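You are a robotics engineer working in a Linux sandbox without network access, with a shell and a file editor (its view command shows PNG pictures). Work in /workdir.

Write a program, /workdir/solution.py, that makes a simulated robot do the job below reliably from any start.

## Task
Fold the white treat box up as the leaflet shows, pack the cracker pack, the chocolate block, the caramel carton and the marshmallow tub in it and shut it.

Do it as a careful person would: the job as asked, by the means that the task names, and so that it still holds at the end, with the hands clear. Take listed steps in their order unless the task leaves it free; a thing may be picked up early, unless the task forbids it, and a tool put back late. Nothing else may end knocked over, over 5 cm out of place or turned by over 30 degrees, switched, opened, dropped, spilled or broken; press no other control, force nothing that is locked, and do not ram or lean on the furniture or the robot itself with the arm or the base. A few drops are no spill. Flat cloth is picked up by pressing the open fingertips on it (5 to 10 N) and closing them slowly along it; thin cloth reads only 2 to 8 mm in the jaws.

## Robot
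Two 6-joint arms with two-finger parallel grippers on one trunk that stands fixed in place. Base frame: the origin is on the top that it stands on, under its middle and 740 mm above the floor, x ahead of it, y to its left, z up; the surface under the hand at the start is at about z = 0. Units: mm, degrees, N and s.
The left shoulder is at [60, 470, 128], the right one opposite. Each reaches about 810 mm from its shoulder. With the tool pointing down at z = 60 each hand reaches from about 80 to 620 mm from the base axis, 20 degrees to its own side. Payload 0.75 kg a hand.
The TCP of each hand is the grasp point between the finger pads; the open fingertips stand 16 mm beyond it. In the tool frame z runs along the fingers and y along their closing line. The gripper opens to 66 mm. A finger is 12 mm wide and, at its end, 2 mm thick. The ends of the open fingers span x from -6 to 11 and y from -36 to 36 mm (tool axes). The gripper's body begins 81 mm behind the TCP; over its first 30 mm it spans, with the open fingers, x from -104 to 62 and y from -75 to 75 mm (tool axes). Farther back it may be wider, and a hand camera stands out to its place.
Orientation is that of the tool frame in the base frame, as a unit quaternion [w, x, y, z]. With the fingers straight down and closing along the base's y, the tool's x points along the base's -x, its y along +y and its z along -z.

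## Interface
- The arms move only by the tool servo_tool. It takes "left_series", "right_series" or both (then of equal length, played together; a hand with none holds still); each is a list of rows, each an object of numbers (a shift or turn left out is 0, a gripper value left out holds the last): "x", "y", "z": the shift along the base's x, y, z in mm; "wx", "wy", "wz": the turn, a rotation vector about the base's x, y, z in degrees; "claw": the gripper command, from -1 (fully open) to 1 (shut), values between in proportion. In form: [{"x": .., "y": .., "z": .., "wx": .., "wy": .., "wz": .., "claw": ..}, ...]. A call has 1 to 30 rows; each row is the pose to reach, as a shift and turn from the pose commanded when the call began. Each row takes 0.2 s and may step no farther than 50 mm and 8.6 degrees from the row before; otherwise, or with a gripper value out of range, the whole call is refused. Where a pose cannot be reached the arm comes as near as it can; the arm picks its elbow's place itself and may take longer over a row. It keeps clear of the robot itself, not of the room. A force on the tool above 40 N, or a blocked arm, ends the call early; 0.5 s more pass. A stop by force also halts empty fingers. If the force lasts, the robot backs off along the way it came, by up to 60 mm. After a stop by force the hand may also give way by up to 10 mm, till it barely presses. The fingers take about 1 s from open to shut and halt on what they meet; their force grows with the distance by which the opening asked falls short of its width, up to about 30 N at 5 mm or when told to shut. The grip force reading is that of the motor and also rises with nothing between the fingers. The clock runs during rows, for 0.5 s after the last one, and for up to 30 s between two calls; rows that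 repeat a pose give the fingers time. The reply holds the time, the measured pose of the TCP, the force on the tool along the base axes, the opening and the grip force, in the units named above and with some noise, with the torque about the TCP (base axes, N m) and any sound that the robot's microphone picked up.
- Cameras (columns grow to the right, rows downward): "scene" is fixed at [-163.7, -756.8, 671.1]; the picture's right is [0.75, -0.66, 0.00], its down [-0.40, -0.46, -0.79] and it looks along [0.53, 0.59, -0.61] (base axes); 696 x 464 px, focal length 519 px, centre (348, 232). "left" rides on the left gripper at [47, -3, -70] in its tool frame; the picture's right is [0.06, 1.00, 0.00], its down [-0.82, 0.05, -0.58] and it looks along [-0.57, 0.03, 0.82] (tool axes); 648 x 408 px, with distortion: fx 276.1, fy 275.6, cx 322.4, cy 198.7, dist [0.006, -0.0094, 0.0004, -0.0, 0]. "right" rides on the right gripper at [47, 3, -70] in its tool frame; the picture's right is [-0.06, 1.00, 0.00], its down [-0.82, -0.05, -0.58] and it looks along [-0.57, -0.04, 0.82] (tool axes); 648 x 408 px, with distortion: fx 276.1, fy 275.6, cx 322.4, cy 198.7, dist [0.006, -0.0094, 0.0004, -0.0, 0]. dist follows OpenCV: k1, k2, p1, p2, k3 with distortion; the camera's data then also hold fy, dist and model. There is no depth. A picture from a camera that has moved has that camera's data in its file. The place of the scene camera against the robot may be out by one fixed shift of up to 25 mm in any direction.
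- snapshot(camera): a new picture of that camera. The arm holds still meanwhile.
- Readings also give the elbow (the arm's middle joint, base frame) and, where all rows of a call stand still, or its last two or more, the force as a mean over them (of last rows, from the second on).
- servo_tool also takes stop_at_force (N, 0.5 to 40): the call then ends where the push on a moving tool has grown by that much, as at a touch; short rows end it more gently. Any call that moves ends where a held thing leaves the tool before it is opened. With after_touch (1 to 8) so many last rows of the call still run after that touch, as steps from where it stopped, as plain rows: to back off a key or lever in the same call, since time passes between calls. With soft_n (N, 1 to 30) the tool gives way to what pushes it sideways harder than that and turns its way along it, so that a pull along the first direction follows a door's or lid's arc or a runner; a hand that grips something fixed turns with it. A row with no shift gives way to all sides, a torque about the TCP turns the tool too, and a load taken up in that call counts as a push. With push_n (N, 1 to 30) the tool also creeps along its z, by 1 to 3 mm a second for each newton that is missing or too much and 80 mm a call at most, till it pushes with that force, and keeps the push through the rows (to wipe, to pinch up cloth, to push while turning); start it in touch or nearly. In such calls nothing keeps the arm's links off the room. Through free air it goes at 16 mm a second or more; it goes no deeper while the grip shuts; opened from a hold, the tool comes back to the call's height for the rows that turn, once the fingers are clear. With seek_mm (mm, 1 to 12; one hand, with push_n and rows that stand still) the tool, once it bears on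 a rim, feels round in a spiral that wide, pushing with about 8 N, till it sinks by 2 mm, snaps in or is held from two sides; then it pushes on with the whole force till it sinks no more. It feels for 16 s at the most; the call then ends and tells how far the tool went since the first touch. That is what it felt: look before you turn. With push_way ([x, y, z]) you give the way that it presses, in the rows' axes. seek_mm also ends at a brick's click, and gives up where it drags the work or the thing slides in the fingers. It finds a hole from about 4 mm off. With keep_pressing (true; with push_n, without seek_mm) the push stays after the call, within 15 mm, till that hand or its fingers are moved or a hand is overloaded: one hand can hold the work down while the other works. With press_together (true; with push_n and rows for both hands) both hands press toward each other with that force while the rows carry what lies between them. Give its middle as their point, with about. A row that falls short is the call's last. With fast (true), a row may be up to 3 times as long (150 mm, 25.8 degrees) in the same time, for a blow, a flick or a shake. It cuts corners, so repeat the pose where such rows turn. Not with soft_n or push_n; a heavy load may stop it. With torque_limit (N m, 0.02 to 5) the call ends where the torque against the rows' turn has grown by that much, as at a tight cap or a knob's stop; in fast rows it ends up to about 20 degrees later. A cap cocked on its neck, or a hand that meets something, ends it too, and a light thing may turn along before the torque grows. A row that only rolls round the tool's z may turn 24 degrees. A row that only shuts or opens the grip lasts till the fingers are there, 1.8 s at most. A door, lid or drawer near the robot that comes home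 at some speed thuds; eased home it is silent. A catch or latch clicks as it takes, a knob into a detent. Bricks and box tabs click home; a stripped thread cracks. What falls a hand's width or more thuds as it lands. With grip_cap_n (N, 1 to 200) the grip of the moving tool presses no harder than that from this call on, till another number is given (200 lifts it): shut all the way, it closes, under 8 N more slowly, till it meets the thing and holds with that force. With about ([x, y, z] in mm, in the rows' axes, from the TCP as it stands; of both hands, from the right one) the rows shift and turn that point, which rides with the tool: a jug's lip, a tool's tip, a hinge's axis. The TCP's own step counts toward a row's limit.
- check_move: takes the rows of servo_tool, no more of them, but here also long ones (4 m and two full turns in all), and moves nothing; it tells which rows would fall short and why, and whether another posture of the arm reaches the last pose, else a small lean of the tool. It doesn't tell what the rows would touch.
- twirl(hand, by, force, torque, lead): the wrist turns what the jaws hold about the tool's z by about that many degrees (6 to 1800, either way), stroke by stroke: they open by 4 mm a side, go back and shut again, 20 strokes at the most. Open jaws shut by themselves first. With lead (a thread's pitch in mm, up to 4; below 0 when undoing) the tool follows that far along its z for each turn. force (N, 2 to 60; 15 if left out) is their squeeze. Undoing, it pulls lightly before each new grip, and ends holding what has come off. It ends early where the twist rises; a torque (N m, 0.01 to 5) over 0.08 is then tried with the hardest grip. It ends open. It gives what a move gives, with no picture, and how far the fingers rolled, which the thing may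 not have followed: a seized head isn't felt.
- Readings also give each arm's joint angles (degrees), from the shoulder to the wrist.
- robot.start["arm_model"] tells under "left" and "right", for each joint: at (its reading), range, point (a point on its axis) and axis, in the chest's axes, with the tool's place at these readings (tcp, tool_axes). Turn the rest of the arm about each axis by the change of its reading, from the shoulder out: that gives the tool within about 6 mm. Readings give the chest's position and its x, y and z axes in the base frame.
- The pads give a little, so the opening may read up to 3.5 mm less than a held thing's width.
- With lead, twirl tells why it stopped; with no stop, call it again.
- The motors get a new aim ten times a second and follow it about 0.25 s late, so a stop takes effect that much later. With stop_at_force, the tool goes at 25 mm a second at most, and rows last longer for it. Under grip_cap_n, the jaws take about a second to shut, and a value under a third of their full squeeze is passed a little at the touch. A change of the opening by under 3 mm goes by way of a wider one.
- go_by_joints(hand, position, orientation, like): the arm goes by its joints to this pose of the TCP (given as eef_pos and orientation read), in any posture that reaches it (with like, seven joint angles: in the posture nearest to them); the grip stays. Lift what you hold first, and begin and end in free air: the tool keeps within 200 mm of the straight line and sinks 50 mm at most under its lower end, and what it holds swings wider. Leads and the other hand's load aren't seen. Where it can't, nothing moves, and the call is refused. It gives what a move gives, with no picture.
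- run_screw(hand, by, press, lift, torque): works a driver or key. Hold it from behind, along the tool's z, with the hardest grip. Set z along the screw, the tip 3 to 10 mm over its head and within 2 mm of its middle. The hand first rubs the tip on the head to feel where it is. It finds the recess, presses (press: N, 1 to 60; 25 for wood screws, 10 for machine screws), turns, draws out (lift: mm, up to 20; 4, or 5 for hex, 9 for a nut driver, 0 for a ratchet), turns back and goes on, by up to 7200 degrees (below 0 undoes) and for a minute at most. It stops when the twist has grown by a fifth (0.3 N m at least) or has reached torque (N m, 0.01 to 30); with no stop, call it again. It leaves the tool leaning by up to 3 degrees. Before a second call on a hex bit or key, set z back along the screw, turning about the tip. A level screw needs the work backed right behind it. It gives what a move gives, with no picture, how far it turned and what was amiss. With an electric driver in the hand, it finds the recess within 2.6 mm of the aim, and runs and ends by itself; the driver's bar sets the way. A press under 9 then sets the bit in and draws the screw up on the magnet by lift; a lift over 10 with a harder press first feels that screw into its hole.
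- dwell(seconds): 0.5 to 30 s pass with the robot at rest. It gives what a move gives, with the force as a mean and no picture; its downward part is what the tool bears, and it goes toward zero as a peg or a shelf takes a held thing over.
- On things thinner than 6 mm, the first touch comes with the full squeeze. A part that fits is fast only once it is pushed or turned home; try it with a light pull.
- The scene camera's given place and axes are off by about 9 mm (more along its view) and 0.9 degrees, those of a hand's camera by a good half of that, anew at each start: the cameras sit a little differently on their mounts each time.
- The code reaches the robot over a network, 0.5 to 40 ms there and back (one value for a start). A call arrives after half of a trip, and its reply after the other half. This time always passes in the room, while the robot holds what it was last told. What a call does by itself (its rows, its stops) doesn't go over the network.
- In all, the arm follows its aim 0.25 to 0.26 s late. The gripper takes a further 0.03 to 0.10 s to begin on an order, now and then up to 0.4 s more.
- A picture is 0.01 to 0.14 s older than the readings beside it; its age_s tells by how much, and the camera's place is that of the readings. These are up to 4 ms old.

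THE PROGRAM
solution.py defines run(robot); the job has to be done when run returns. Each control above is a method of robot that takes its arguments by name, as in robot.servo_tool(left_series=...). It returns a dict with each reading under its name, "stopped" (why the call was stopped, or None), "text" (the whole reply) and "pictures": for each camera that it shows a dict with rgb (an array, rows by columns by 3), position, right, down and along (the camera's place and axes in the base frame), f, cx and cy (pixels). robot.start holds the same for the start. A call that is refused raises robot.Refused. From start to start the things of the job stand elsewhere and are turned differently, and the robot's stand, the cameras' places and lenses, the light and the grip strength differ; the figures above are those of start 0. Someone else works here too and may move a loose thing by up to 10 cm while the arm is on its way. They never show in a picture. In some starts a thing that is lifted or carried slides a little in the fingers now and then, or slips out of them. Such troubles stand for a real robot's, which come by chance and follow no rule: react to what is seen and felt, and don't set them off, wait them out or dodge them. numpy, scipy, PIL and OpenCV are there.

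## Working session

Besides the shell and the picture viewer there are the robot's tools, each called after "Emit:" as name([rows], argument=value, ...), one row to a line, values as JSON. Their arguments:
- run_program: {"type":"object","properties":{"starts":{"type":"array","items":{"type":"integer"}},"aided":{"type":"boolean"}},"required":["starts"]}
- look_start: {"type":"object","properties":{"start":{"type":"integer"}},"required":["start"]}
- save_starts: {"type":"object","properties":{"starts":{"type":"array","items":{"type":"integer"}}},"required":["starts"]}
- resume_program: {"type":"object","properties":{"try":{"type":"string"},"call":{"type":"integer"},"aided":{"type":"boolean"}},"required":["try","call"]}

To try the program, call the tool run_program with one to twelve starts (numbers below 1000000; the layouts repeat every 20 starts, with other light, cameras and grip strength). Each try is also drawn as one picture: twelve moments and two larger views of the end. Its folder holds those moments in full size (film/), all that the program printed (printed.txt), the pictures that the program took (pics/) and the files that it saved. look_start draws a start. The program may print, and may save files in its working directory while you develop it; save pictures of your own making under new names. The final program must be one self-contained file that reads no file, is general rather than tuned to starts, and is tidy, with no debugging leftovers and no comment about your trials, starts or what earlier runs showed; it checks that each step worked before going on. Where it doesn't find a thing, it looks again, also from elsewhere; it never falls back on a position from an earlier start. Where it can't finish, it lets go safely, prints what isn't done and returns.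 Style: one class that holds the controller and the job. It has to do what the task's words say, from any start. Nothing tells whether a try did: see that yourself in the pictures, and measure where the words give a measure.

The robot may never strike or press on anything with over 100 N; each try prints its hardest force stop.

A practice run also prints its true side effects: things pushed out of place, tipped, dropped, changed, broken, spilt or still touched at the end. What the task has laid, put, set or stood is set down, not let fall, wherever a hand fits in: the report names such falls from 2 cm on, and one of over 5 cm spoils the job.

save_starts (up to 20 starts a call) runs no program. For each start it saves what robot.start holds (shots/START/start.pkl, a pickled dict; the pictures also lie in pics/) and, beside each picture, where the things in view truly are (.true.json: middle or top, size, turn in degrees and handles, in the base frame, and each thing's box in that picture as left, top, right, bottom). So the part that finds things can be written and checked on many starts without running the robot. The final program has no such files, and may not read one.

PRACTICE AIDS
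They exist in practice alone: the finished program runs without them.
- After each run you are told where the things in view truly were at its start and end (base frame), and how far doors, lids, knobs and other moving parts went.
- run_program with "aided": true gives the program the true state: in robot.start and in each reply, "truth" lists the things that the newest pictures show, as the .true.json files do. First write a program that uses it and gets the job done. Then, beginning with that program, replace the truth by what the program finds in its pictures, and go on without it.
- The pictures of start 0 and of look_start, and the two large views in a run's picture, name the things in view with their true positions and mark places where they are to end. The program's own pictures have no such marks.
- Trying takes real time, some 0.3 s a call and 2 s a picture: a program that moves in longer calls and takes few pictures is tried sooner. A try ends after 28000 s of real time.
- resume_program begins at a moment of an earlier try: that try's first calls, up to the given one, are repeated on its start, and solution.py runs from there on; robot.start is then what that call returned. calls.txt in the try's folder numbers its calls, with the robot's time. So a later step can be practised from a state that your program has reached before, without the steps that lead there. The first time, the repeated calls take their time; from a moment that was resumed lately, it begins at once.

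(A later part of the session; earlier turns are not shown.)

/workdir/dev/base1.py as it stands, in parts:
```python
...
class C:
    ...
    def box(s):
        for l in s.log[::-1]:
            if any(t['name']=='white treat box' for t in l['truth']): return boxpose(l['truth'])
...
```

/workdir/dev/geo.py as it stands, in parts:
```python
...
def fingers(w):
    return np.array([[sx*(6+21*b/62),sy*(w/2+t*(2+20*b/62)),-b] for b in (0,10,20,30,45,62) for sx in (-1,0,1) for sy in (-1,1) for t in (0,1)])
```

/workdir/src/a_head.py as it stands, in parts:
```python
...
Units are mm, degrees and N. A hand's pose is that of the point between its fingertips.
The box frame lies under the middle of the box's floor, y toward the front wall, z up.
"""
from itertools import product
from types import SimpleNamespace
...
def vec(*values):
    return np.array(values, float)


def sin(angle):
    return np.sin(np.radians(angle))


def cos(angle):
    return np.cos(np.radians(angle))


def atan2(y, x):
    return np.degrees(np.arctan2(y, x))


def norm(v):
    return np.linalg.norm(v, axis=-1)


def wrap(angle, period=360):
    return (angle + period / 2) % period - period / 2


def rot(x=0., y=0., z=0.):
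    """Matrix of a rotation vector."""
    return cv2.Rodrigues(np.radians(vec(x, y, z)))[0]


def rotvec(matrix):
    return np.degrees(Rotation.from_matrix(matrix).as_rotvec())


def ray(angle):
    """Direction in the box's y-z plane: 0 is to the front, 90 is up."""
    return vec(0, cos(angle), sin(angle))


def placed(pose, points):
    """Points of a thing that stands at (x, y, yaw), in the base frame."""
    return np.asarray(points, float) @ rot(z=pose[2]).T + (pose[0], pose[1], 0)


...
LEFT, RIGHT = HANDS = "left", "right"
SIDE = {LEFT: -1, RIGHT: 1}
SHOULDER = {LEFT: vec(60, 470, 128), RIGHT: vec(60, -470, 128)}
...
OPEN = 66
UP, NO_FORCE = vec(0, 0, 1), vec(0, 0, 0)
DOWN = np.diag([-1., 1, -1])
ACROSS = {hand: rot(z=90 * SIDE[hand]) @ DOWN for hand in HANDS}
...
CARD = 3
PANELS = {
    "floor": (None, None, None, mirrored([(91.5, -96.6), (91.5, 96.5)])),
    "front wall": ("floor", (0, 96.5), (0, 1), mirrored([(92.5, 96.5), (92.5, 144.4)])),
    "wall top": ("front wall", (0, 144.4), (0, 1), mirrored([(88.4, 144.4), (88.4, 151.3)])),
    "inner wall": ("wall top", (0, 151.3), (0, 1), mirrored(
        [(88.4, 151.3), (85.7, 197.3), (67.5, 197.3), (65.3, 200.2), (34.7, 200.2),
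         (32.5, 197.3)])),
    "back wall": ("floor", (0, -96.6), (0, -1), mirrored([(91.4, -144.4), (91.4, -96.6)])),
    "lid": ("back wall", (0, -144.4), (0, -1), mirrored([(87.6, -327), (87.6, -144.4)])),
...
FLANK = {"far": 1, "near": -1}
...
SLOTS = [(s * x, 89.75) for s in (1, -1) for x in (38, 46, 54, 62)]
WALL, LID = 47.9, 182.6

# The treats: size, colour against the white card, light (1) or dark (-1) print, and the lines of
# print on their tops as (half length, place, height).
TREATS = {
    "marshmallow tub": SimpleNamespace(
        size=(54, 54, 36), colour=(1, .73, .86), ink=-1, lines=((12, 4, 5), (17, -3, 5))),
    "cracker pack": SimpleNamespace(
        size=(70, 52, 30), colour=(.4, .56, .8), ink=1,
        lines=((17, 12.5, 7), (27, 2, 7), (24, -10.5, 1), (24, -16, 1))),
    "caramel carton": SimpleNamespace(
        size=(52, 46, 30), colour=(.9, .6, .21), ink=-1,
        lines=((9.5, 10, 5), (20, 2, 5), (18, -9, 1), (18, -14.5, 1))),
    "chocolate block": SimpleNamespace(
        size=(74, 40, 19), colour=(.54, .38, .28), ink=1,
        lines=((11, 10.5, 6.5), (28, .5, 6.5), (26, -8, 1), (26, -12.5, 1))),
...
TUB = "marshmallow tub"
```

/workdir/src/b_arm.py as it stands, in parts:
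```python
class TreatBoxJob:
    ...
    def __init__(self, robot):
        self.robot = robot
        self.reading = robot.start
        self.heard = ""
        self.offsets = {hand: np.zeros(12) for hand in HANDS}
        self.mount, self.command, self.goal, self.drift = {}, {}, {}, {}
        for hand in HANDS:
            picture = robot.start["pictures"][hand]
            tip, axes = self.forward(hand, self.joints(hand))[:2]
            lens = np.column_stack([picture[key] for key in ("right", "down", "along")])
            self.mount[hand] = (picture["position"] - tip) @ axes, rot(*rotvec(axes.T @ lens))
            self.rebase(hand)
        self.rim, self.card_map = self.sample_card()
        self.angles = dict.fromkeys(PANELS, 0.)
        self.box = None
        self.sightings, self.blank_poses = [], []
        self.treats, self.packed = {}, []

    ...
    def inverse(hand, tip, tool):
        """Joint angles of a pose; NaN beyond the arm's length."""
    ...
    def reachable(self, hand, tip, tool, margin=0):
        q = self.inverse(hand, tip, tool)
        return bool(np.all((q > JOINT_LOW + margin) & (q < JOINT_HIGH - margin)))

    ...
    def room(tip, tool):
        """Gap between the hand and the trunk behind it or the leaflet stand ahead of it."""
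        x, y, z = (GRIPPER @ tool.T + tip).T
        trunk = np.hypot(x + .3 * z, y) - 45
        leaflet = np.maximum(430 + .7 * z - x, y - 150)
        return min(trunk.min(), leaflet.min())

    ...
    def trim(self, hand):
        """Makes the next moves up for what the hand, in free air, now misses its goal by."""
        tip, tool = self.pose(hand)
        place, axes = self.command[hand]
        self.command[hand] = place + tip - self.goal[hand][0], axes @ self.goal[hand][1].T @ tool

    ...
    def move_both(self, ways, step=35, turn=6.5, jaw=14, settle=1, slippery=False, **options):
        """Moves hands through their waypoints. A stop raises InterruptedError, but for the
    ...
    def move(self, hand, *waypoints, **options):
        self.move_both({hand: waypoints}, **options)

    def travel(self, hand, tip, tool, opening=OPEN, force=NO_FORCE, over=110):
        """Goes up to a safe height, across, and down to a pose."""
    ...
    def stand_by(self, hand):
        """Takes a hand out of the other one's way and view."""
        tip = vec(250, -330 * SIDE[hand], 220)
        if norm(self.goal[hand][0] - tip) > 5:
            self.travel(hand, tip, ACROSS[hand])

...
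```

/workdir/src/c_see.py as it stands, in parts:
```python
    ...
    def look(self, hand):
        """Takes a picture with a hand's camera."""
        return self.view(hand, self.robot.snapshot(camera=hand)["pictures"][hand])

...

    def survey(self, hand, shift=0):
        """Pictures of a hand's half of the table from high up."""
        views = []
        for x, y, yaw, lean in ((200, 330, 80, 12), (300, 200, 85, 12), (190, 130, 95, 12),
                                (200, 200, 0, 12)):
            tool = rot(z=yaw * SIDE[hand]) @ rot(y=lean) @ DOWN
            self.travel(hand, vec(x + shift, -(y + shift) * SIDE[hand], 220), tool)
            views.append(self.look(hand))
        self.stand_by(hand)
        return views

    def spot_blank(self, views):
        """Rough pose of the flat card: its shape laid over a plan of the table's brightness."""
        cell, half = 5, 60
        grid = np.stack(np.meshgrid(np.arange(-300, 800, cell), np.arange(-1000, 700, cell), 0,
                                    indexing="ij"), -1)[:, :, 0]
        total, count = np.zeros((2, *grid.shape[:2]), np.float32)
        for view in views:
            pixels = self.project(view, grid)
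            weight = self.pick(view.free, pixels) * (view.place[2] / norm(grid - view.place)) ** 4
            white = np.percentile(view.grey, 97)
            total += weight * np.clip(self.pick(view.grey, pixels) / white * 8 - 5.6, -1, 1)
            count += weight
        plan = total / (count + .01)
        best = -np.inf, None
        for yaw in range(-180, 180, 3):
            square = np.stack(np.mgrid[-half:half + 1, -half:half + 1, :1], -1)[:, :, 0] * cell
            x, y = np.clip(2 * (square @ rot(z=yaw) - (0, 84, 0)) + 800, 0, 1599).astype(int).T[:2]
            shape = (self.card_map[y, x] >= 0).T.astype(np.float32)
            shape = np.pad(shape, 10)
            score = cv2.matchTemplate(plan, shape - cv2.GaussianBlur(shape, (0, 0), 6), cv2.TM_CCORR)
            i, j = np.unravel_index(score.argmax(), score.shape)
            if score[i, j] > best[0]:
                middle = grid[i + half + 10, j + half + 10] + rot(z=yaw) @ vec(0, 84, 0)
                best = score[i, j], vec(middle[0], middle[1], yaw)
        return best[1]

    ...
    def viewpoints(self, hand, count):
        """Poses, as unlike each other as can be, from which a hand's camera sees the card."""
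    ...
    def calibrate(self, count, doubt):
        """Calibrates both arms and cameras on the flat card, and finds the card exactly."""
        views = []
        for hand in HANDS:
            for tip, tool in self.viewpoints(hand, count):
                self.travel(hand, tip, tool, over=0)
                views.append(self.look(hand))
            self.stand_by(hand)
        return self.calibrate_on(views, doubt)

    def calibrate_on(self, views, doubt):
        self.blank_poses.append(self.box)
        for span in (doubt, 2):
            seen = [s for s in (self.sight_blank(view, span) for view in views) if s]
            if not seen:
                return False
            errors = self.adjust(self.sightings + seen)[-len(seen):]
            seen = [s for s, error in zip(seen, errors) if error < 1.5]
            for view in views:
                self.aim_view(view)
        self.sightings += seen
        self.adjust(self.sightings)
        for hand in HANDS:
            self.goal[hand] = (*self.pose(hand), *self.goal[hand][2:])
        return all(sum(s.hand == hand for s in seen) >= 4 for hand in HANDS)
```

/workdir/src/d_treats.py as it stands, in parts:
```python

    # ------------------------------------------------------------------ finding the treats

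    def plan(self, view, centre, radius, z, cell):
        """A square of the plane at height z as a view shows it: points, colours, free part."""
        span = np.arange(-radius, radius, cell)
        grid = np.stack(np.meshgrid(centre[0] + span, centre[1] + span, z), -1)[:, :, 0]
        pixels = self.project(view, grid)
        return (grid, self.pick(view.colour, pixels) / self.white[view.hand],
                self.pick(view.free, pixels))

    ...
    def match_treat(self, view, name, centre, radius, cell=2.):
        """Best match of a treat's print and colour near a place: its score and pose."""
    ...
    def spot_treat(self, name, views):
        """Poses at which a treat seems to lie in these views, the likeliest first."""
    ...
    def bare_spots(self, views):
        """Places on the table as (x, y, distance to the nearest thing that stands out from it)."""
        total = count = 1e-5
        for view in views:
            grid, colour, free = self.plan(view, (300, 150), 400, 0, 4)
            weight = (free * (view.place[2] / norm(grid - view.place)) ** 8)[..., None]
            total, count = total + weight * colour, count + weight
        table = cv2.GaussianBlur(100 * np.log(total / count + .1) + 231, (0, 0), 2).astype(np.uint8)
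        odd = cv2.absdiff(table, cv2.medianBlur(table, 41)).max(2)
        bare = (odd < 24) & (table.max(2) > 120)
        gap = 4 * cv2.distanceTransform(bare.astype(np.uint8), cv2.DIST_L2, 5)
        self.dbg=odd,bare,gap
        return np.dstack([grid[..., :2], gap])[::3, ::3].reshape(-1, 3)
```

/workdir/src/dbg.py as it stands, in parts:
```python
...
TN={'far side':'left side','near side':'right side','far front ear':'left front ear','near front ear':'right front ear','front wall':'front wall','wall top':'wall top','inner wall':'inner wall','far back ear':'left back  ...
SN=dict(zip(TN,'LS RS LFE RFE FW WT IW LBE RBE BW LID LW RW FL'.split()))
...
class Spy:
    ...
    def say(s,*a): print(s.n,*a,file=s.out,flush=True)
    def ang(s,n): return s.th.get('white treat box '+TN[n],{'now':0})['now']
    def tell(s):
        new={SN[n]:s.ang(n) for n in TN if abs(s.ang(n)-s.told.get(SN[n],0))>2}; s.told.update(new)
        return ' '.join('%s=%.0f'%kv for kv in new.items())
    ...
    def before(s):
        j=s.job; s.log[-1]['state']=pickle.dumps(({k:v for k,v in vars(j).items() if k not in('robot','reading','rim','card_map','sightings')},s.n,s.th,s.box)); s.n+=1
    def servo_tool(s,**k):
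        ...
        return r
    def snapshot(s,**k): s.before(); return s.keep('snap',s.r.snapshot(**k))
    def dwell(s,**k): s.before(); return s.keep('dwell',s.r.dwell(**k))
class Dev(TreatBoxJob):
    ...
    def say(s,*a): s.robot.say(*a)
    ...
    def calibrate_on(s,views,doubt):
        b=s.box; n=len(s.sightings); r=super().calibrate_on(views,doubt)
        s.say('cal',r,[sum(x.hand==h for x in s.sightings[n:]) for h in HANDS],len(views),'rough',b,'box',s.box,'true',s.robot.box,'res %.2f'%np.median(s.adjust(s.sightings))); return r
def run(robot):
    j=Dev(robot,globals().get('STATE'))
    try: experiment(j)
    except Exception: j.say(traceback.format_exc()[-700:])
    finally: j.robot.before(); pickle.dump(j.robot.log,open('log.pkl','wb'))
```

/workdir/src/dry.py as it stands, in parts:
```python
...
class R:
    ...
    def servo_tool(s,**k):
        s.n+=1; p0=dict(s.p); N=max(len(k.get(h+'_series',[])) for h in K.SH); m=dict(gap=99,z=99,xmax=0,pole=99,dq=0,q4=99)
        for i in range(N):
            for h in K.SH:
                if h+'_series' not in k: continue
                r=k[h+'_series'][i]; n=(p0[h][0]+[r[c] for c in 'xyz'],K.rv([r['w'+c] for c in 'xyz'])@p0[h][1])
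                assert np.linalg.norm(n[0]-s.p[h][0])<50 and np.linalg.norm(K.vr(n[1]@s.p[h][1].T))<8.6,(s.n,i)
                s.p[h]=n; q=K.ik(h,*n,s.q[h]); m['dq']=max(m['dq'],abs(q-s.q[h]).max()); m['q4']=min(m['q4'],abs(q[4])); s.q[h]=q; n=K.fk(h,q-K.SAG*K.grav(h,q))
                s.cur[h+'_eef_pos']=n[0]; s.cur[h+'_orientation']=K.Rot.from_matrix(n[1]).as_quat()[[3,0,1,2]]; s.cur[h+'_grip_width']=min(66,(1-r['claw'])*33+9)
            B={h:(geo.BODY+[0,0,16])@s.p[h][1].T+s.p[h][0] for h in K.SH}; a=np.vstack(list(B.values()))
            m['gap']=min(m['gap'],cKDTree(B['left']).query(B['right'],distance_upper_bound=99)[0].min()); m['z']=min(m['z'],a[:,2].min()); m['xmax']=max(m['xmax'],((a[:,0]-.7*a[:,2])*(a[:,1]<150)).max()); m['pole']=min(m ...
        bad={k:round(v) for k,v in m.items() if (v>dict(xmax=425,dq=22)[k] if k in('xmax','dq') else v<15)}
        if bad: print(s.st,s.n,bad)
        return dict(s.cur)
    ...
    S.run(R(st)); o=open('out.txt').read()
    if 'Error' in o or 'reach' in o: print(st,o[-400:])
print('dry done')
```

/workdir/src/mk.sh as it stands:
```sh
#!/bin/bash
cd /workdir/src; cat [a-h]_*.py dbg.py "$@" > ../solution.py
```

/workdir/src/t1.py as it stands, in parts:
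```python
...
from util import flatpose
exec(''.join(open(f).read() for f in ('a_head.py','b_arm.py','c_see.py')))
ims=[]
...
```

View /workdir/tmp/a.png

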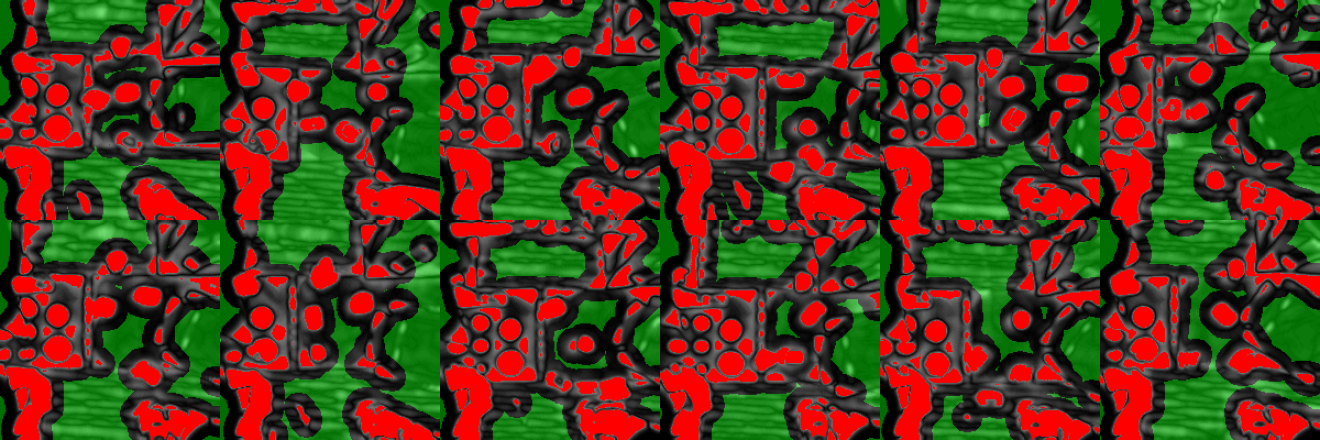

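```bash
cd /workdir/src; python3 - <<'E'
s=open('d_treats.py').read().replace("        self.dbg=odd,bare,gap\n","")
s+='''
    # ------------------------------------------------------------------ moving the treats

    def merit(self, hand, tip, tool):
        """How well a hand can work in a pose near the table; below zero if it cannot."""
        if not all(self.reachable(hand, tip + z * UP, tool, 8) for z in (0, 115)):
            return -1
        stretch = max(0, 65 - self.inverse(hand, tip + 60 * UP, tool)[2])
        return 200 + min(self.room(tip, tool), 50) - 2 * stretch - 300 * (1 + tool[2, 2])

    @staticmethod
    def grip_pose(name, pose, lean):
        """Fingertip point and tool axes for holding a treat by its long sides."""
        tool = rot(z=pose[2]) @ rot(y=lean) @ DOWN
        return placed(pose, (4 - 8 * sin(lean), 0, TREATS[name].size[2] / 4 + 1)), tool

    def choose_grip(self, name, pose):
        """Hand, turn and lean with which a treat is taken best: the left hand if it can."""
        for hand in HANDS:
            merit, turn, lean = max(
                (self.merit(hand, *self.grip_pose(name, pose + turn * UP, lean)), turn, lean)
                for turn in (np.arange(0, 360, 15) - pose[2] if name == TUB else (0, 180))
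                for lean in (0, -10, 10, -20, 20))
            if merit > 0:
                return hand, turn, lean
        return None

    def inspect(self, name, pose):
        """Hovers over a treat till two looks agree on its pose; None if it is not there."""
        sure = False
        for aside, height in ((0, 110), (0, 85), (45, 110), (-25, 100), (25, 85), (0, 85)):
            grip = self.choose_grip(name, pose)
            if grip is None:
                return None
            hand, turn, lean = grip
            tip, tool = self.grip_pose(name, pose + turn * UP, lean)
            tip = tip + height * UP
            if self.reachable(hand, tip + aside * tool[:, 0], tool, 5):
                tip = tip + aside * tool[:, 0]
            self.stand_by(OTHER[hand])
            self.travel(hand, tip, tool, over=85)
            view = self.look(hand)
            score, seen = self.match_treat(view, name, pose, 130)
            agrees = score > .3 and norm((seen - pose)[:2]) < 8
            if agrees and (sure or score > .5) and height < 110:
                return self.match_treat(view, name, seen, 6, 1.)[1]
            if score > .45:
                pose, sure = seen, True
        return None

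    def guesses(self, name):
        """Where a treat was seen last, then where new surveys of the table suggest."""
        if name in self.treats:
            yield self.treats[name]
        for hand in HANDS:
            yield from self.spot_treat(name, self.survey(hand))

    def find_treat(self, name):
        for guess in self.guesses(name):
            pose = self.inspect(name, guess)
            if pose is not None:
                self.treats[name] = pose
                return pose
        raise InterruptedError(f"the {name} is not to be seen")

    def carry(self, name, grip, target, height):
        """Takes up the treat that the hand hovers over, and sets it down at a pose."""
        hand, turn, lean = grip
        width = TREATS[name].size[1]
        tip, tool = self.grip_pose(name, self.treats[name] + turn * UP, lean)
        self.move(hand, (tip + 38 * UP, tool, OPEN), step=20)
        self.trim(hand)
        self.move(hand, (tip, tool), step=10)
        if norm(self.pose(hand)[0] - tip) > 8:
            raise InterruptedError(f"the fingers do not get down round the {name}")
        self.move(hand, (tip, tool, 0), settle=3, grip_cap_n=20)
        self.held = hand, name
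        for waypoint in (tip + height * UP, tool), None:
            if not self.holding():
                raise InterruptedError(f"the {name} is not in the hand")
            if waypoint:
                self.move(hand, waypoint, step=20)
        tip, tool = self.grip_pose(name, target, lean)
        self.travel(hand, tip + height * UP, tool, 0, over=0)
        self.trim(hand)
        self.move(hand, (tip + 10 * UP, tool), step=15)
        self.let_go()

    def holding(self):
        return bool(self.held) and abs(self.opening(self.held[0]) + 3 - TREATS[self.held[1]].size[1]) < 9

    def let_go(self):
        """Sets down what is held, eases the fingers open and lifts both hands clear."""
        if self.held:
            hand, name = self.held
            tip, tool = self.goal[hand][:2]
            self.treats[name] = vec(tip[0], tip[1], atan2(-tool[0, 1], tool[1, 1]))
            low = vec(tip[0], tip[1], self.grip_pose(name, tip, 0)[0][2] - 1)
            with suppress(InterruptedError):
                if self.holding():
                    self.move(hand, (low, tool, 0), step=5, settle=2)
            self.held = None
        for hand in HANDS:
            tip, tool = self.goal[hand][:2]
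            if tip[2] < 100:
                self.move(hand, (tip, tool, min(self.opening(hand) + 11, OPEN), NO_FORCE), jaw=OPEN,
                          settle=4, slippery=True, grip_cap_n=200)
                self.move(hand, (vec(tip[0], tip[1], 100), tool), step=15, slippery=True)

    @staticmethod
    def off_work_space(points):
        """How far points lie from the ground over which the box's middle moves."""
        return norm(points[..., :2] - np.clip(points[..., :2], (200, -500), (350, 75)))

    def spare_pose(self, name, grip):
        """The nearest bare spot outside the work space or, for the right hand, in easy reach of
        the left one."""
        hand, turn, lean = grip
        pose, spots = self.treats[name], self.spots
        gap = np.min([spots[:, 2]] + [norm((spots - other)[:, :2]) - 42
                                      for key, other in self.treats.items() if key != name], 0)
        reach = norm((spots - SHOULDER[LEFT])[:, :2])
        fit = (gap > 35) & (reach > 170) & (reach < 545) & (spots[:, 0] > 10)
        if hand == LEFT:
            fit &= (self.off_work_space(spots) > 170) & (spots[:, 1] > 160)
        cost = norm((spots - pose)[:, :2]) + 30 * np.maximum(0, 55 - gap)
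        for x, y, _ in spots[fit][cost[fit].argsort()]:
            merit, change = max(
                (self.merit(hand, *self.grip_pose(name, (x, y, pose[2] + turn + change), lean))
                 - abs(change) / 15, change) for change in range(-180, 180, 30))
            if merit > 195:
                return vec(x, y, pose[2] + turn + change)
        raise InterruptedError(f"there is no room to set the {name} aside")

    def find_treats(self):
        views = self.survey(LEFT)
        self.spots = self.bare_spots(views)
        for name in TREATS:
            for pose in self.spot_treat(name, views)[:1]:
                self.treats[name] = pose
        for name in TREATS:
            self.find_treat(name)
        return True

    def set_aside(self, name):
        pose = self.find_treat(name)
        grip = self.choose_grip(name, pose)
        if self.off_work_space(pose) > 150 and pose[1] > 0:
            return True
        self.carry(name, grip, self.spare_pose(name, grip), 46)
        return False

    def pack(self, name):
        self.locate(LEFT, 0, 40, ACROSS[LEFT])
        pose = self.find_treat(name)
        x, y, _ = (pose - self.box) @ rot(z=self.box[2])
        if abs(x) < 52 and -55 < y < 48:
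            return True
        grip = self.choose_grip(name, pose)
        if grip[0] == RIGHT:
            target = self.spare_pose(name, grip)
        else:
            target = max((placed(self.box, (*TREATS[name].place, self.box[2] + turn)) for turn in (0, 180)),
                         key=lambda pose: self.merit(LEFT, *self.grip_pose(name, pose, grip[2])))
        self.carry(name, grip, target, 66)
        return False
'''
open('d_treats.py','w').write(s)

s=open('a_head.py').read()
s=s.replace("from itertools import product","from contextlib import suppress\nfrom itertools import product")
s=s.replace("SIDE = {LEFT: -1, RIGHT: 1}","SIDE, OTHER = {LEFT: -1, RIGHT: 1}, {LEFT: RIGHT, RIGHT: LEFT}")
s=s.replace("size=(54, 54, 36),","size=(54, 54, 36), place=(38, -36),").replace("size=(70, 52, 30),","size=(70, 52, 30), place=(-36, -36),").replace("size=(52, 46, 30),","size=(52, 46, 30), place=(-40, 38),").replace("size=(74, 40, 19),","size=(74, 40, 19), place=(34, 38),")
s=s.replace("ink=-1, lines=((12","ink=-1,\n        lines=((12")
s=s.replace("WALL, LID = 47.9, 182.6","""WALL, LID = 47.9, 182.6
FRONT, BACK = vec(0, 96.5, CARD / 2), vec(0, -96.6, CARD / 2)
BODY_PLACE, LID_PLACE = vec(250, -75, 0), vec(285, 75, 0)""")
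s=s.replace("""# The treats: size, colour against the white card, light (1) or dark (-1) print, and the lines of
# print on their tops as (half length, place, height).""","""# The treats: size, place in the box, colour against the white card, light (1) or dark (-1) print,
# and the lines of print on their tops as (half length, place, height).""")
open('a_head.py','w').write(s)

s=open('b_arm.py').read()
s=s.replace("self.treats, self.packed = {}, []","self.white, self.treats = {}, {}\n        self.spots = self.held = None\n        self.attempt = 0")
open('b_arm.py','w').write(s)

s=open('c_see.py').read()
a=s.index("    def survey"); b=s.index("    def spot_blank")
s=s[:a]+'''    def survey(self, hand):
        """Pictures of a hand's half of the table from high up, from other places each attempt."""
        self.stand_by(OTHER[hand])
        views, shift = [], rot(z=120 * self.attempt) @ vec(20, 0, 0)
        for x, y, yaw in ((190, 330, 80), (110, 220, 95), (170, 30, 90), (300, 60, 90),
                          (330, 280, 70), (290, 180, 45), (190, 200, 0)):
            tool = rot(z=yaw * SIDE[hand]) @ rot(y=11) @ DOWN
            self.travel(hand, vec(x, -y * SIDE[hand], 215) + shift, tool)
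            views.append(self.look(hand))
        return views

'''+s[b:]
s=s.replace('''        for hand in HANDS:
            for tip, tool in self.viewpoints(hand, count):''','''        for hand in RIGHT, LEFT:
            self.stand_by(OTHER[hand])
            for tip, tool in self.viewpoints(hand, count):''').replace('''            self.stand_by(hand)
        return self.calibrate_on''','''        return self.calibrate_on''')
s=s.replace('''            self.goal[hand] = (*self.pose(hand), *self.goal[hand][2:])
''','''            self.goal[hand] = (*self.pose(hand), *self.goal[hand][2:])
            floors = [self.plan(view, self.box, 80, CARD, 20) for view in views if view.hand == hand]
            self.white[hand] = np.median(np.vstack([c[free > .9] for _, c, free in floors]), 0)
''')
open('c_see.py','w').write(s)
E
cat > e_track.py <<'E'

    # ------------------------------------------------------------------ following the box

    def locate(self, hand, x, y, tool, *panels, height=75):
        """Looks down on a point of the box from three sides, and finds its pose and folds."""
        if self.goal[OTHER[hand]][3][2] == 0:
            self.stand_by(OTHER[hand])
        views = []
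        for offset in (60, 55, -65), (60, -55, -65), (0, 0, 0):
            self.travel(hand, *self.at(*(vec(x, y, height) + tool @ offset), tool)[:2], over=height)
            views.append(self.look(hand))
        self.fit_box(views, panels)

    def fit_box(self, views, panels):
        pass
E
cat > f_fold.py <<'E'

    # ------------------------------------------------------------------ folding

    def hold(self, hand, x, y, tool, force):
        """Holds the card down with the open fingertips."""
        self.travel(hand, *self.at(x, y, 18, tool)[:2])
        self.move(hand, self.at(x, y, 6), self.at(x, y, 6, force=-force * UP), step=6)

    def slide(self, place, slack):
        """Slides the box to a place if it is farther off than slack; True if it had to."""
        if norm(wrap(self.box - place, vec(9999, 9999, 360)) * (1, 1, 3)) < slack:
            return False
        y = np.clip(-20 - place[1], -55, 55)
        self.stand_by(LEFT)
        self.hold(RIGHT, 0, y, ACROSS[RIGHT], 12)
        self.box = place.copy()
        try:
            self.move(RIGHT, self.at(0, y, 5, ACROSS[RIGHT]), step=10, turn=3)
        finally:
            tip, tool = self.pose(RIGHT)
            yaw = rotvec(tool @ ACROSS[RIGHT].T)[2]
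            self.box = placed((tip[0], tip[1], yaw), (0, -y, yaw))
        self.let_go()
        return True

    def stroke(self, hand, tool, crease, out, length, start, end):
        """Bends a narrow panel from angle start toward end. One fingertip holds the card down
        inside the crease; the other takes the panel by its edge as the hand rocks up and shuts."""
        crease, out = vec(*crease, CARD), vec(*out, 0)

        def at(tilt, span, inset, press=0., opening=OPEN, z=0., pull=0.):
            turn = rot(*(tilt * np.cross(out, UP)))
            return self.at(*(crease - inset * out + turn @ out * span / 2 + z * UP), turn @ tool,
                           opening, -press * UP - pull * out)

        edge = self.chord(start, length, 0)[0]
        if start < 6:
            inset, tilt, cap = 68 - length, -3, 16
            self.move(hand, *(at(-4, OPEN, inset - 7, z=z) for z in (65, 25, 10)), step=20)
            self.trim(hand)
            self.move(hand, *(at(-4, OPEN, inset - back, press, z=1.6)
                              for back, press in ((7, 0), (7, 3), (0, 3), (0, PRESS))), step=3.5)
            self.move(hand, *(at(a, OPEN, inset, PRESS, np.interp(a, (-3.5, -.5), (OPEN, 52)),
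                                 max(0, -OPEN * sin(a) - CARD), np.interp(a, (-3, -1.5), (0, PULL)))
                              for a in np.linspace(-3.5, -.5, 8)), settle=0, grip_cap_n=20)
            foot, inset = self.opening(hand) - edge, inset - (OPEN - self.opening(hand)) / 2
        else:
            foot = inset = min(length + 7, OPEN - 1 - edge)
            tilt, cap = -1.5, 12
            self.move(hand, *(at(tilt, OPEN, inset - 6, z=z) for z in (60, 10)), step=20)
            self.trim(hand)
            self.move(hand, at(tilt, OPEN, inset, z=5), at(tilt, OPEN, inset),
                      at(tilt, OPEN, inset, PRESS), step=4)
            self.move(hand, at(tilt, inset + edge, inset, PRESS, inset + edge - 7, pull=PULL), jaw=4,
                      grip_cap_n=float(np.interp(start, (8, 30), (17, 11))))
        path = self.rocking(length, foot, tilt, start, end if foot > length + 1 else min(end, 130))
        rows = [at(a, span, inset, PRESS, span - np.interp(angle - a, (70, 110), (8, 3)),
                   pull=np.interp(angle - a, (50, 80), (PULL, 0))) for angle, a, span in path]
        self.move(hand, *rows[:len(rows) // 3 + 1], settle=0, slippery=True)
        self.move(hand, *rows[len(rows) // 3:], settle=0, slippery=True, grip_cap_n=cap)
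        self.move(hand, *(at(a, span, inset, PRESS / 2, min(OPEN, span + 3)) for _, a, span in path[::-3]),
                  at(0, OPEN, inset, PRESS / 2), slippery=True, grip_cap_n=200)
        self.move(hand, at(0, OPEN, inset, z=3), at(0, OPEN, inset - 8, z=15), at(0, OPEN, 20, z=65),
                  step=15)

    @staticmethod
    def chord(angle, radius, foot):
        """From the inner fingertip to a point on the outside of a panel, as (outward, up)."""
        return vec(foot + radius * cos(angle) + CARD / 2 * sin(angle),
                   radius * sin(angle) - CARD / 2 * (1 + cos(angle)))

    def rocking(self, length, foot, tilt, start, end):
        """The hand's tilt and span for each angle of a panel whose edge rests on the outer pad."""
        seat, path = self.chord(start, length, foot) @ (-sin(tilt), cos(tilt)), []
        for angle in np.arange(start + 6, max(end, start + 6) + 1, 4):
            edge, flank = (self.chord(angle, r, foot) for r in (length, min(length - 10, 30)))
            tilt = atan2(edge[1], edge[0]) - np.degrees(np.arcsin(min(seat / norm(edge), .8)))
            if path and angle > 90:
                tilt = max(tilt, path[-1][1] + 2)
            if path and tilt > MOST_TILT and angle < MOST_TILT + 30:
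                break
            tilt = min(tilt, MOST_TILT, atan2(flank[1], flank[0]) if angle > 90 else 90)
            if angle - tilt < 90:
                span = edge @ (cos(tilt), sin(tilt))
            elif tilt == MOST_TILT:
                span = (foot * sin(angle) + CARD / 2 * (1 + cos(angle))) / sin(angle - tilt)
            else:
                span = norm(flank)
            path.append((angle, tilt, span))
        return path

    def fold(self, name, tool, place, enough, end):
        """Overbends a side, a wing or the flap till it stays up by itself."""
        _, crease, out, outline = PANELS[name]
        self.locate(RIGHT, *crease, tool, name)
        if self.angles[name] > enough:
            return True
        if not self.slide(place, 22):
            self.stroke(RIGHT, tool, crease, out, max(np.subtract(outline, crease) @ out),
                        self.angles[name], end)
        return False

    def turn_ear(self, hand, name):
        """Sweeps an ear round and pinches it against the inside of its side wall."""
        crease = vec(*PANELS[name][1], 0)
        sx, sy, _ = np.sign(crease)

        def at(angle, gap=0, z=15, opening=None):
            turn = rot(-sy * np.interp(angle, (0, 60, 110, 170), (10, 20, 20, 5)),
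                       sx * np.interp(angle, (20, 100), (26, 0)))
            gap += np.interp(angle, (0, 45, 90, 135, 175), (3.5, 7, 8, 6, 2.5))
            radius = np.interp(angle, (0, 90, 150), (44, 36, 38))
            finger = crease + (sx, sy, 1) * (rot(z=angle) @ vec(gap, radius, z))
            span = max(4, np.interp(angle, (100, 140), (104, 93)) - sx * finger[0])
            return self.at(*(finger + turn[:, 0] * sx * span / 2), turn @ ACROSS[hand], opening or span)

        self.travel(hand, *at(0, 35, 90)[:3], over=90)
        self.move(hand, at(0, 22), step=25)
        self.move(hand, *(at(angle) for angle in range(0, 171, 10)), at(172, opening=8), step=9,
                  settle=3, slippery=True)
        self.move(hand, at(150, opening=36), at(130), at(105), at(105, z=80), slippery=True)

    def fold_ears(self, end, hand, place):
        s, names = -SIDE[hand], [f"{flank} {end} ear" for flank in FLANK]
        self.let_go()
        self.locate(hand, 0, s * 110, ACROSS[hand], *names)
        names = [name for name in names if self.angles[name] < 65]
        if names and not self.slide(place, 25):
            self.hold(OTHER[hand], 0, -s * 55, rot(x=s * 25) @ ACROSS[OTHER[hand]], 14)
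            self.turn_ear(hand, names[0])
        return not names

    def crease_inner_wall(self):
        self.locate(LEFT, 0, 160, DOWN, "inner wall")
        angle = self.angles["inner wall"] + self.angles["wall top"]
        if angle < 8 and not self.slide(BODY_PLACE, 25):
            self.stroke(LEFT, DOWN, (0, 147), (0, 1), 50.3, angle, 45)
        return angle >= 8

    def raise_front(self):
        """Runs a fingertip in under the front wall and swings it up."""
        def at(finger, tilt=-38, force=NO_FORCE):
            return self.at(*(finger - ray(tilt) * OPEN / 2), rot(x=tilt) @ DOWN, OPEN, force)

        def wall(angle):
            return FRONT + WALL * ray(angle) + 36 * ray(angle + 10)

        self.travel(LEFT, *at(vec(0, 208, 14))[:2], over=70)
        self.trim(LEFT)
        self.move(LEFT, at(vec(0, 208, 4.5)), at(vec(0, 192, 4.5)),
                  *(at(wall(a), force=3 * ray(a + 100)) for a in range(4, 85, 5)), step=9, settle=0)
        self.move(LEFT, at(wall(60), -35), at(wall(40), -35), at(vec(0, 190, 95), -30), step=15)

    def roll_front(self):
        """Rolls the inner wall over the ears and pinches it home till its tabs catch."""
        def at(angle, bend, radius, push=0., press=0.):
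            finger = FRONT + WALL * ray(angle) + radius * ray(angle + bend)
            tilt = np.interp(bend, (20, 80, 140), (-33, -20, 0))
            span = max(6, np.interp(bend, (110, 145), (108, 98)) - finger[1]) / cos(tilt)
            return self.at(*(finger + ray(tilt) * span / 2), rot(x=tilt) @ DOWN, span,
                           push * ray(angle + bend + 90) - press * UP)

        self.move(LEFT, at(45, -25, 70), at(45, -40, 35), at(48, -5, 22))
        self.move(LEFT, *(at(angle, 10, 22, 4) for angle in range(52, 93, 6)), settle=0)
        for bends in np.array_split(np.r_[16:145:6, 148:169:4], 6):
            self.move(LEFT, *(at(91, b, np.interp(b, (20, 110, 160), (21, 24, 42)),
                                 np.interp(b, (110, 140), (17, 0)),
                                 np.interp(b, (30, 70, 120, 140), (6, 0, 0, 10))) for b in bends),
                      settle=0, slippery=True)
        for y, z, opening, lift in (88, 16, 20, 0), (91, 18, 0, 0), (93, 18, 0, 6), (93, 14, 0, -10):
            self.move(LEFT, self.at(0, y, z, DOWN, opening, lift * UP), jaw=4, settle=4, slippery=True)

    def lock_front(self):
        self.locate(LEFT, 0, 110, ACROSS[LEFT], "front wall", height=110)
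        if self.angles["front wall"] > 80 and self.angles["inner wall"] + self.angles["wall top"] > 165:
            return True
        if not self.slide(BODY_PLACE, 25):
            self.travel(LEFT, *self.at(0, 200, 120, rot(x=-38) @ DOWN)[:2])
            self.hold(RIGHT, 0, -35, rot(x=35) @ ACROSS[RIGHT], 20)
            if self.angles["front wall"] < 30:
                self.raise_front()
            self.roll_front()
            self.let_go()
        return False

    # ------------------------------------------------------------------ the lid

    def behind_lid(self, wall, lid, radius, push=0., gap=0., tilt=35):
        """Waypoint with a fingertip on the outside of the lid, for angles of back wall and lid."""
        finger = BACK + WALL * ray(180 - wall) + rot(x=-wall - lid) @ vec(0, -radius, -3.5 - gap)
        span = np.interp(wall + lid, (20, 60, 90, 120), (4, 50, 50, 4))
        return self.at(*(finger - ray(tilt) * span / 2), rot(x=tilt) @ DOWN, span,
                       push * ray(90 - wall - lid))

    def swing_back_wall(self, angles, push):
        self.move(RIGHT, *(self.behind_lid(a, 0, np.interp(a, (50, 85), (170, 120)), push)
                           for a in angles))

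    def reach_under_lid(self):
        self.travel(RIGHT, *self.at(0, -370, 15, rot(x=35) @ DOWN, 4)[:3], over=210)
        self.move(RIGHT, self.at(0, -315, 15))

    def raise_back(self):
        """Lifts the lid by a wing, gets a finger under it and creases the back wall upright."""
        def at(angle, opening, height=24, pull=0):
            turn = rot(x=-angle)
            return self.at(*(BACK + turn @ vec(-86.5, -120, height)), rot(x=-.38 * angle) @ ACROSS[RIGHT],
                           opening, turn @ vec(0, -pull, pull))

        self.locate(LEFT, 0, 40, ACROSS[LEFT], "back wall")
        if self.angles["back wall"] > 25:
            return True
        if self.angles["back wall"] > 8 or not self.slide(LID_PLACE, 25):
            self.hold(LEFT, 0, 35, rot(x=-15) @ ACROSS[LEFT], 12)
            if self.angles["back wall"] <= 8:
                self.travel(RIGHT, *at(0, 40)[:3])
                self.move(RIGHT, at(0, 0), settle=3)
                self.move(RIGHT, *(at(angle, 0, pull=3) for angle in range(5, 56, 5)))
                self.move(RIGHT, *(at(angle, 0) for angle in range(50, 24, -5)))
                self.move(RIGHT, at(25, 40), at(25, 40, 80))
            self.reach_under_lid()
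            self.swing_back_wall(range(10, 91, 5), 1.5)
            self.swing_back_wall(range(85, 14, -5), 0)
            self.move(RIGHT, self.at(0, -380, 60))
            self.let_go()
        return False

    def astride(self, turn, bend, push=0., press=0., gap=0., span=None, tilt=None):
        """Waypoint with one fingertip on the lid and one on its flap."""
        hinge, down, outward = BACK + WALL * UP, ray(90 - turn), ray(270 - turn - bend)
        on_lid = hinge + 150 * ray(180 - turn) - (2.5 + gap) * down
        on_flap = (hinge + LID * ray(180 - turn) + 27 * ray(180 - turn - bend) + CARD / 2 * outward
                   - gap * down)
        span = span or norm(on_flap - on_lid)
        tilt = atan2(*(on_flap - on_lid)[:0:-1]) if tilt is None else tilt
        return self.at(*(on_lid + ray(tilt) * span / 2), rot(x=tilt) @ DOWN, span,
                       press * down - push * outward)

    def shut(self):
        """Swings the lid over, bends its flap in behind the front wall and presses it home."""
        self.locate(LEFT, 0, 110, ACROSS[LEFT], "back wall", "lid", height=120)
        if self.angles["back wall"] + self.angles["lid"] > 177:
            return True
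        self.travel(LEFT, *self.at(0, 125, 50, rot(x=-45) @ ACROSS[LEFT])[:2])
        self.move(LEFT, self.at(0, 105, 42), step=10)
        self.reach_under_lid()
        self.swing_back_wall(range(10, 91, 5), 1.5)
        self.move(RIGHT, *(self.behind_lid(89, lid, np.interp(lid, (5, 45), (120, 90)), 2.5, 0,
                                           np.interp(lid, (30, 60), (35, 45))) for lid in range(5, 66, 5)))
        self.move(LEFT, self.at(0, 135, 55), self.at(0, 200, 130))
        self.fit_box([self.look(LEFT)], ("lid", "flap"))
        self.travel(LEFT, *self.at(0, 160, 150, rot(x=-10) @ DOWN)[:2])
        self.move(LEFT, self.astride(155, 55, gap=20, span=OPEN, tilt=-5), step=25)
        self.trim(LEFT)
        self.move(LEFT, self.astride(155, 55, press=1, span=OPEN, tilt=0), self.astride(157, 60, press=2),
                  step=6)
        self.move(RIGHT, self.behind_lid(90, 63, 80, gap=20, tilt=45),
                  self.at(0, -125, 100, rot(x=30) @ ACROSS[RIGHT], OPEN), self.at(0, -120, 35),
                  self.at(0, -104, 35))
        for bend, push in (75, 3.7), (90, 6.3), (105, 9):
            self.move_both({LEFT: [self.astride(160, bend, push, 2)],
                            RIGHT: [self.at(0, -104, 35, force=(0, push * sin(bend - 20), 0))]},
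                           step=2, turn=3, jaw=3, slippery=True)
        self.move(LEFT, *(self.astride(turn, 105, 8, 2) for turn in (163, 166, 169)), step=5, slippery=True)
        self.move_both({LEFT: [self.astride(turn, 90, press=press, span=60, tilt=tilt)
                               for turn, press, tilt in ((170, 3, -10), (175, 4, 5), (181, 8, 8))],
                        RIGHT: [self.at(0, -108, 35, force=NO_FORCE)]},
                       step=4, turn=4, settle=3, slippery=True)
        self.move_both({LEFT: [self.astride(180, 90, gap=100, span=60, tilt=0)],
                        RIGHT: [self.at(0, -220, 60)]})
        return False

    # ------------------------------------------------------------------ the job

    def find_blank(self):
        for hand in HANDS:
            self.stand_by(hand)
            self.trim(hand)
        self.box = self.spot_blank(self.survey(RIGHT))
        return self.calibrate(9, 8)

    def centre_blank(self):
        self.locate(RIGHT, 0, 40, ACROSS[RIGHT])
        return not self.slide(BODY_PLACE, 15) and self.calibrate(7, 3)

    def steps(self):
        """Each step looks at how things stand: it returns True if it is done, or else works on."""
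        yield "finding the flat card", 3, self.find_blank
        yield "finding the treats", 3, self.find_treats
        for name in TREATS:
            yield f"setting the {name} aside", 8, self.set_aside, name
        yield "sliding the card to the middle", 8, self.centre_blank
        for flank in FLANK:
            yield f"raising the {flank} side", 16, self.fold, flank + " side", ACROSS[RIGHT], BODY_PLACE, 82, 168
        yield "turning the front ears in", 10, self.fold_ears, "front", LEFT, BODY_PLACE
        yield "creasing the inner wall", 10, self.crease_inner_wall
        yield "locking the front wall", 8, self.lock_front
        yield "turning the back ears in", 10, self.fold_ears, "back", RIGHT, LID_PLACE
        for flank, s in FLANK.items():
            yield (f"creasing the {flank} wing", 16, self.fold, flank + " wing", ACROSS[RIGHT],
                   LID_PLACE - (20 * s, 0, 0), 88, 176)
        yield "creasing the flap", 16, self.fold, "flap", DOWN, LID_PLACE + (20, 0, 0), 58, 110
        yield "raising the back wall", 6, self.raise_back
        for name in TREATS:
            yield f"packing the {name}", 8, self.pack, name
        yield "shutting the lid", 5, self.shut

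    def run(self):
        steps = list(self.steps())
        for done, (_, attempts, step, *arguments) in enumerate(steps):
            if not self.persist(attempts, step, *arguments):
                print("Not done:", ", ".join(title for title, *_ in steps[done:]))
                break
        for hand in HANDS:
            with suppress(InterruptedError, self.robot.Refused):
                self.let_go()
                self.stand_by(hand)

    def persist(self, attempts, step, *arguments):
        for self.attempt in range(attempts):
            try:
                if step(*arguments):
                    return True
            except (InterruptedError, self.robot.Refused) as trouble:
                self.recover(trouble)
        return False

    def recover(self, trouble):
        print("Starting the step anew:", trouble)
        for _ in range(3):
            with suppress(InterruptedError, self.robot.Refused):
                return self.let_go()
E
python3 - <<'E'
s=open('a_head.py').read()
s=s.replace("BODY_PLACE, LID","PRESS, PULL, MOST_TILT = 18, 4, 38\nBODY_PLACE, LID",1)
open('a_head.py','w').write(s)
s=open('dbg.py').read()
s=s.replace("def run(robot):",'''    def fit_box(s,views,panels):
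        r=s.robot; r.log[-1]['fit']=(len(views),panels,s.box.copy(),dict(s.angles))
        if globals().get('CHEAT'):
            s.box=r.box+s.shift; s.box[2]=wrap(s.box[2]); s.angles.update({n:r.ang(n) for n in TN})
        else: super().fit_box(views,panels)
        if r.box is not None:
            e=s.box-r.box-s.shift; e[2]=wrap(e[2]); bad=[SN[n]+'~%.0f/%.0f'%(s.angles[n],r.ang(n)) for n in panels if abs(s.angles[n]-r.ang(n))>4]
            s.note+=' |'+r.tell()+(' ERR%s'%e if norm(e)>5 else '')+' '.join(['']+bad)
        else: s.note+=' |'+' '.join(SN[n]+'~%.0f'%s.angles[n] for n in panels)
    def slide(s,*a):
        r=super().slide(*a); s.note+=' slide'*r; return r
    def carry(s,name,grip,target,height): s.note+=' carry %s%s>%s'%(grip[0][0],s.treats[name][:2].round(),target[:2].round()); super().carry(name,grip,target,height)
    def survey(s,h): s.note+=' survey'; return super().survey(h)
    def recover(s,t):
        s.note+=' !%d %s'%(s.robot.n,str(t)[:50])
        for _ in range(3):
            with suppress(InterruptedError): return s.let_go()
    def play(s,upto=None):
        for k,(title,n,step,*a) in enumerate(s.steps()):
            if k<getattr(s,'k',0): continue
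            s.k=k; s.note=''; n0=s.robot.n
            try: ok=s.persist(n,step,*a)
            finally: print(n0,'#',' '.join(title.split()[:1]+title.split()[2:4]),s.note,file=s.robot.out,flush=True)
            if not ok: s.say('FAILED'); return
            if upto and upto in title: return
        for h in HANDS: s.stand_by(h)
        s.say('DONE t=%.0f'%s.reading['t'])
def run(robot):''')
s=s.replace("        s.say('cal',r,","        s.shift=wrap(s.box-s.robot.box) if s.robot.box is not None else None\n        s.say('cal',r,").replace("len(views),'rough',b,'box',s.box,'true',s.robot.box,","'box',s.box,'shift',s.shift,")
s=s.replace("'rim','card_map','sightings')","'rim','card_map','sightings')and(k!='spots' or s.n<260)")
open('dbg.py','w').write(s)
E
cat > x2.py <<'E'
CHEAT=1
def experiment(j): j.play()
E
cat > dryfix.py <<'E'
D=S.Dev
def _cal(s,v,d): s.shift=0; s.box=np.array(s.box); s.box[2]=S.wrap(s.box[2]); return True
D.calibrate_on=_cal
D.view=lambda s,h,p:None
D.fit_box=lambda s,v,p:None
def _true(s,n):
    T=s.__dict__.setdefault('T',{})
    if n not in T: t=s.robot.th[n]; T[n]=S.vec(*t['centre'][:2],t['yaw'])
    return T[n]
D.spot_treat=lambda s,n,v:[_true(s,n)]
D.match_treat=lambda s,v,n,*a:(.9,_true(s,n))
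def _spots(s,v):
    g=np.array([(x,y,0) for x in range(-100,700,12) for y in range(-250,550,12)],float)
    g[:,2]=np.min([S.norm(g[:,:2])-80,S.norm(g[:,:2]-[60,470])-110,S.norm(g[:,:2]-np.clip(g[:,:2],[130,200],[470,900])),S.norm(g[:,:2]-np.clip(g[:,:2],[440,-900],[900,100])),390-g[:,1]],0); return g
D.bare_spots=_spots
def wrapm(name,after):
    f=getattr(D,name)
    def g(s,*a): r=f(s,*a); after(s,*a); return r
    setattr(D,name,g)
wrapm('carry',lambda s,n,g,t,h:s.T.update({n:t}))
def _st(s,h,tool,c,o,L,st,end):
    n=([k for k,p in S.PANELS.items() if p[1]==tuple(c)]+['inner wall'])[0]; s.angles[n]=20 if st<6 else 50 if st<40 else 75 if st<70 else 93
wrapm('stroke',_st)
wrapm('turn_ear',lambda s,h,n:s.angles.update({n:90}))
wrapm('roll_front',lambda s:s.angles.update({'front wall':90,'wall top':90,'inner wall':90}))
wrapm('swing_back_wall',lambda s,*a:s.angles.update({'back wall':40}))
wrapm('move_both',lambda *a:0) if 0 else 0
_as=D.astride
def _astride(s,*a,**k): s.angles.update({'back wall':90,'lid':90}); return _as(s,*a,**k)
D.astride=_astride
S.Spy.before=lambda s:setattr(s,'n',s.n+1)
E
python3 - <<'E'
s=open('/workdir/src/dry.py').read()
s=s.replace("m['xmax']=max(m['xmax'],((a[:,0]-.7*a[:,2])*(a[:,1]<150)).max());","m['leaf']=min(m['leaf'],s.leaf(np.vstack([a]+[(geo.fingers(66)+[0,0,16])@s.p[h][1].T+s.p[h][0] for h in K.SH])));").replace("xmax=0","leaf=99")
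s=s.replace("    def snapshot(","""    def leaf(s,a):
        t=[t for t in s.start['truth'] if t['name']=='box leaflet']
        if not t: return 99
        p=(a-[*t[0]['centre'][:2],0])@S.rot(z=t[0]['yaw']+90); return np.max([(-96.5+.73*p[:,2]-p[:,0])*.8,abs(p[:,1])-210,p[:,2]-265],0).min()
    def snapshot(""")
s=s.replace("'reach' in o: print(st,o[-400:])","'!' in o or 'DONE' not in o: print(st,*[l[:230] for l in o.split('\\n') if '!' in l],o[-400:] if 'Error' in o else '',sep='\\n')")
open('/workdir/src/dry.py','w').write(s)
E
./mk.sh x2.py; time python3 dry.py 0; cat ../tmp/out.txt
```

```text
0
87 # setting cracker pack  carry l[333. 206.]>[536. 230.] !94 the cracker pack is not in the hand carry l[333. 206.]>[536. 230.] !105 the cracker pack is not in the hand carry l[333. 206.]>[536. 230.] !116 the cracker pack is not 

dry done
0 # finding flat card  survey
53 # finding treats  survey
83 # setting marshmallow tub 
87 # setting cracker pack  carry l[333. 206.]>[536. 230.] !94 the cracker pack is not in the hand carry l[333. 206.]>[536. 230.] !105 the cracker pack is not in the hand carry l[333. 206.]>[536. 230.] !116 the cracker pack is not in the hand carry l[333. 206.]>[536. 230.] !127 the cracker pack is not in the hand carry l[333. 206.]>[536. 230.] !138 the cracker pack is not in the hand carry l[333. 206.]>[536. 230.] !149 the cracker pack is not in the hand carry l[333. 206.]>[536. 230.] !160 the cracker pack is not in the hand carry l[333. 206.]>[536. 230.] !171 the cracker pack is not in the hand
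173 FAILED
real	0m3.989s
user	0m3.997s
sys	0m0.092s
```

```bash
cd /workdir/src; echo "D.holding=lambda s:True" >> dryfix.py; time python3 dry.py all | cut -c1-260 | head -90
```

```text
0 214 {'z': 14}
0 316 {'gap': 3}
0 317 {'gap': 14}
0 333 {'gap': 3}
0 334 {'gap': 14}
0 422 {'gap': 4}
0 423 {'gap': 14}
0 439 {'gap': 4}
0 440 {'gap': 14}
1 215 {'z': 14}
1 317 {'gap': 3}
1 318 {'gap': 14}
1 320 {'leaf': 7}
1 334 {'gap': 3}
1 335 {'gap': 14}
1 423 {'gap': 4}
1 424 {'gap': 14}
1 425 {'leaf': 14}
1 426 {'leaf': -20}
1 427 {'leaf': -9}
1 440 {'gap': 4}
1 441 {'gap': 14}
2 231 {'z': 14}
2 333 {'gap': 3}
2 334 {'gap': 14}
2 350 {'gap': 3}
2 351 {'gap': 14}
2 439 {'gap': 4}
2 440 {'gap': 14}
2 456 {'gap': 4}
2 457 {'gap': 14}
3 230 {'z': 14}
3 332 {'gap': 3}
3 333 {'gap': 14}
3 349 {'gap': 3}
3 350 {'gap': 14}
3 438 {'gap': 4}
3 439 {'gap': 14}
3 455 {'gap': 4}
3 456 {'gap': 14}
4 249 {'z': 14}
4 351 {'gap': 3}
4 352 {'gap': 14}
4 368 {'gap': 3}
4 369 {'gap': 14}
4 457 {'gap': 4}
4 458 {'gap': 14}
4 474 {'gap': 4}
4 475 {'gap': 14}
5 200 {'z': 14}
5 302 {'gap': 3}
5 303 {'gap': 14}
5 319 {'gap': 3}
5 320 {'gap': 14}
5 408 {'gap': 4}
5 409 {'gap': 14}
5 425 {'gap': 4}
5 426 {'gap': 14}
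6 215 {'z': 14}
6 317 {'gap': 3}
6 318 {'gap': 14}
6 334 {'gap': 3}
6 335 {'gap': 14}
6 423 {'gap': 4}
6 424 {'gap': 14}
6 440 {'gap': 4}
6 441 {'gap': 14}
7 216 {'z': 14}
7 318 {'gap': 3}
7 319 {'gap': 14}
7 335 {'gap': 3}
7 336 {'gap': 14}
7 424 {'gap': 4}
7 425 {'gap': 14}
7 441 {'gap': 4}
7 442 {'gap': 14}
8 110 {'pole': 6}
8 227 {'z': 14}
8 329 {'gap': 3}
8 330 {'gap': 14}
8 346 {'gap': 3}
8 347 {'gap': 14}
8 435 {'gap': 4}
8 436 {'gap': 14}
8 452 {'gap': 4}
8 453 {'gap': 14}
9 91 {'leaf': 15}
9 92 {'leaf': 15}
9 233 {'z': 14}
9 335 {'gap': 3}
real	3m23.634s
user	3m23.455s
sys	0m0.268s
```

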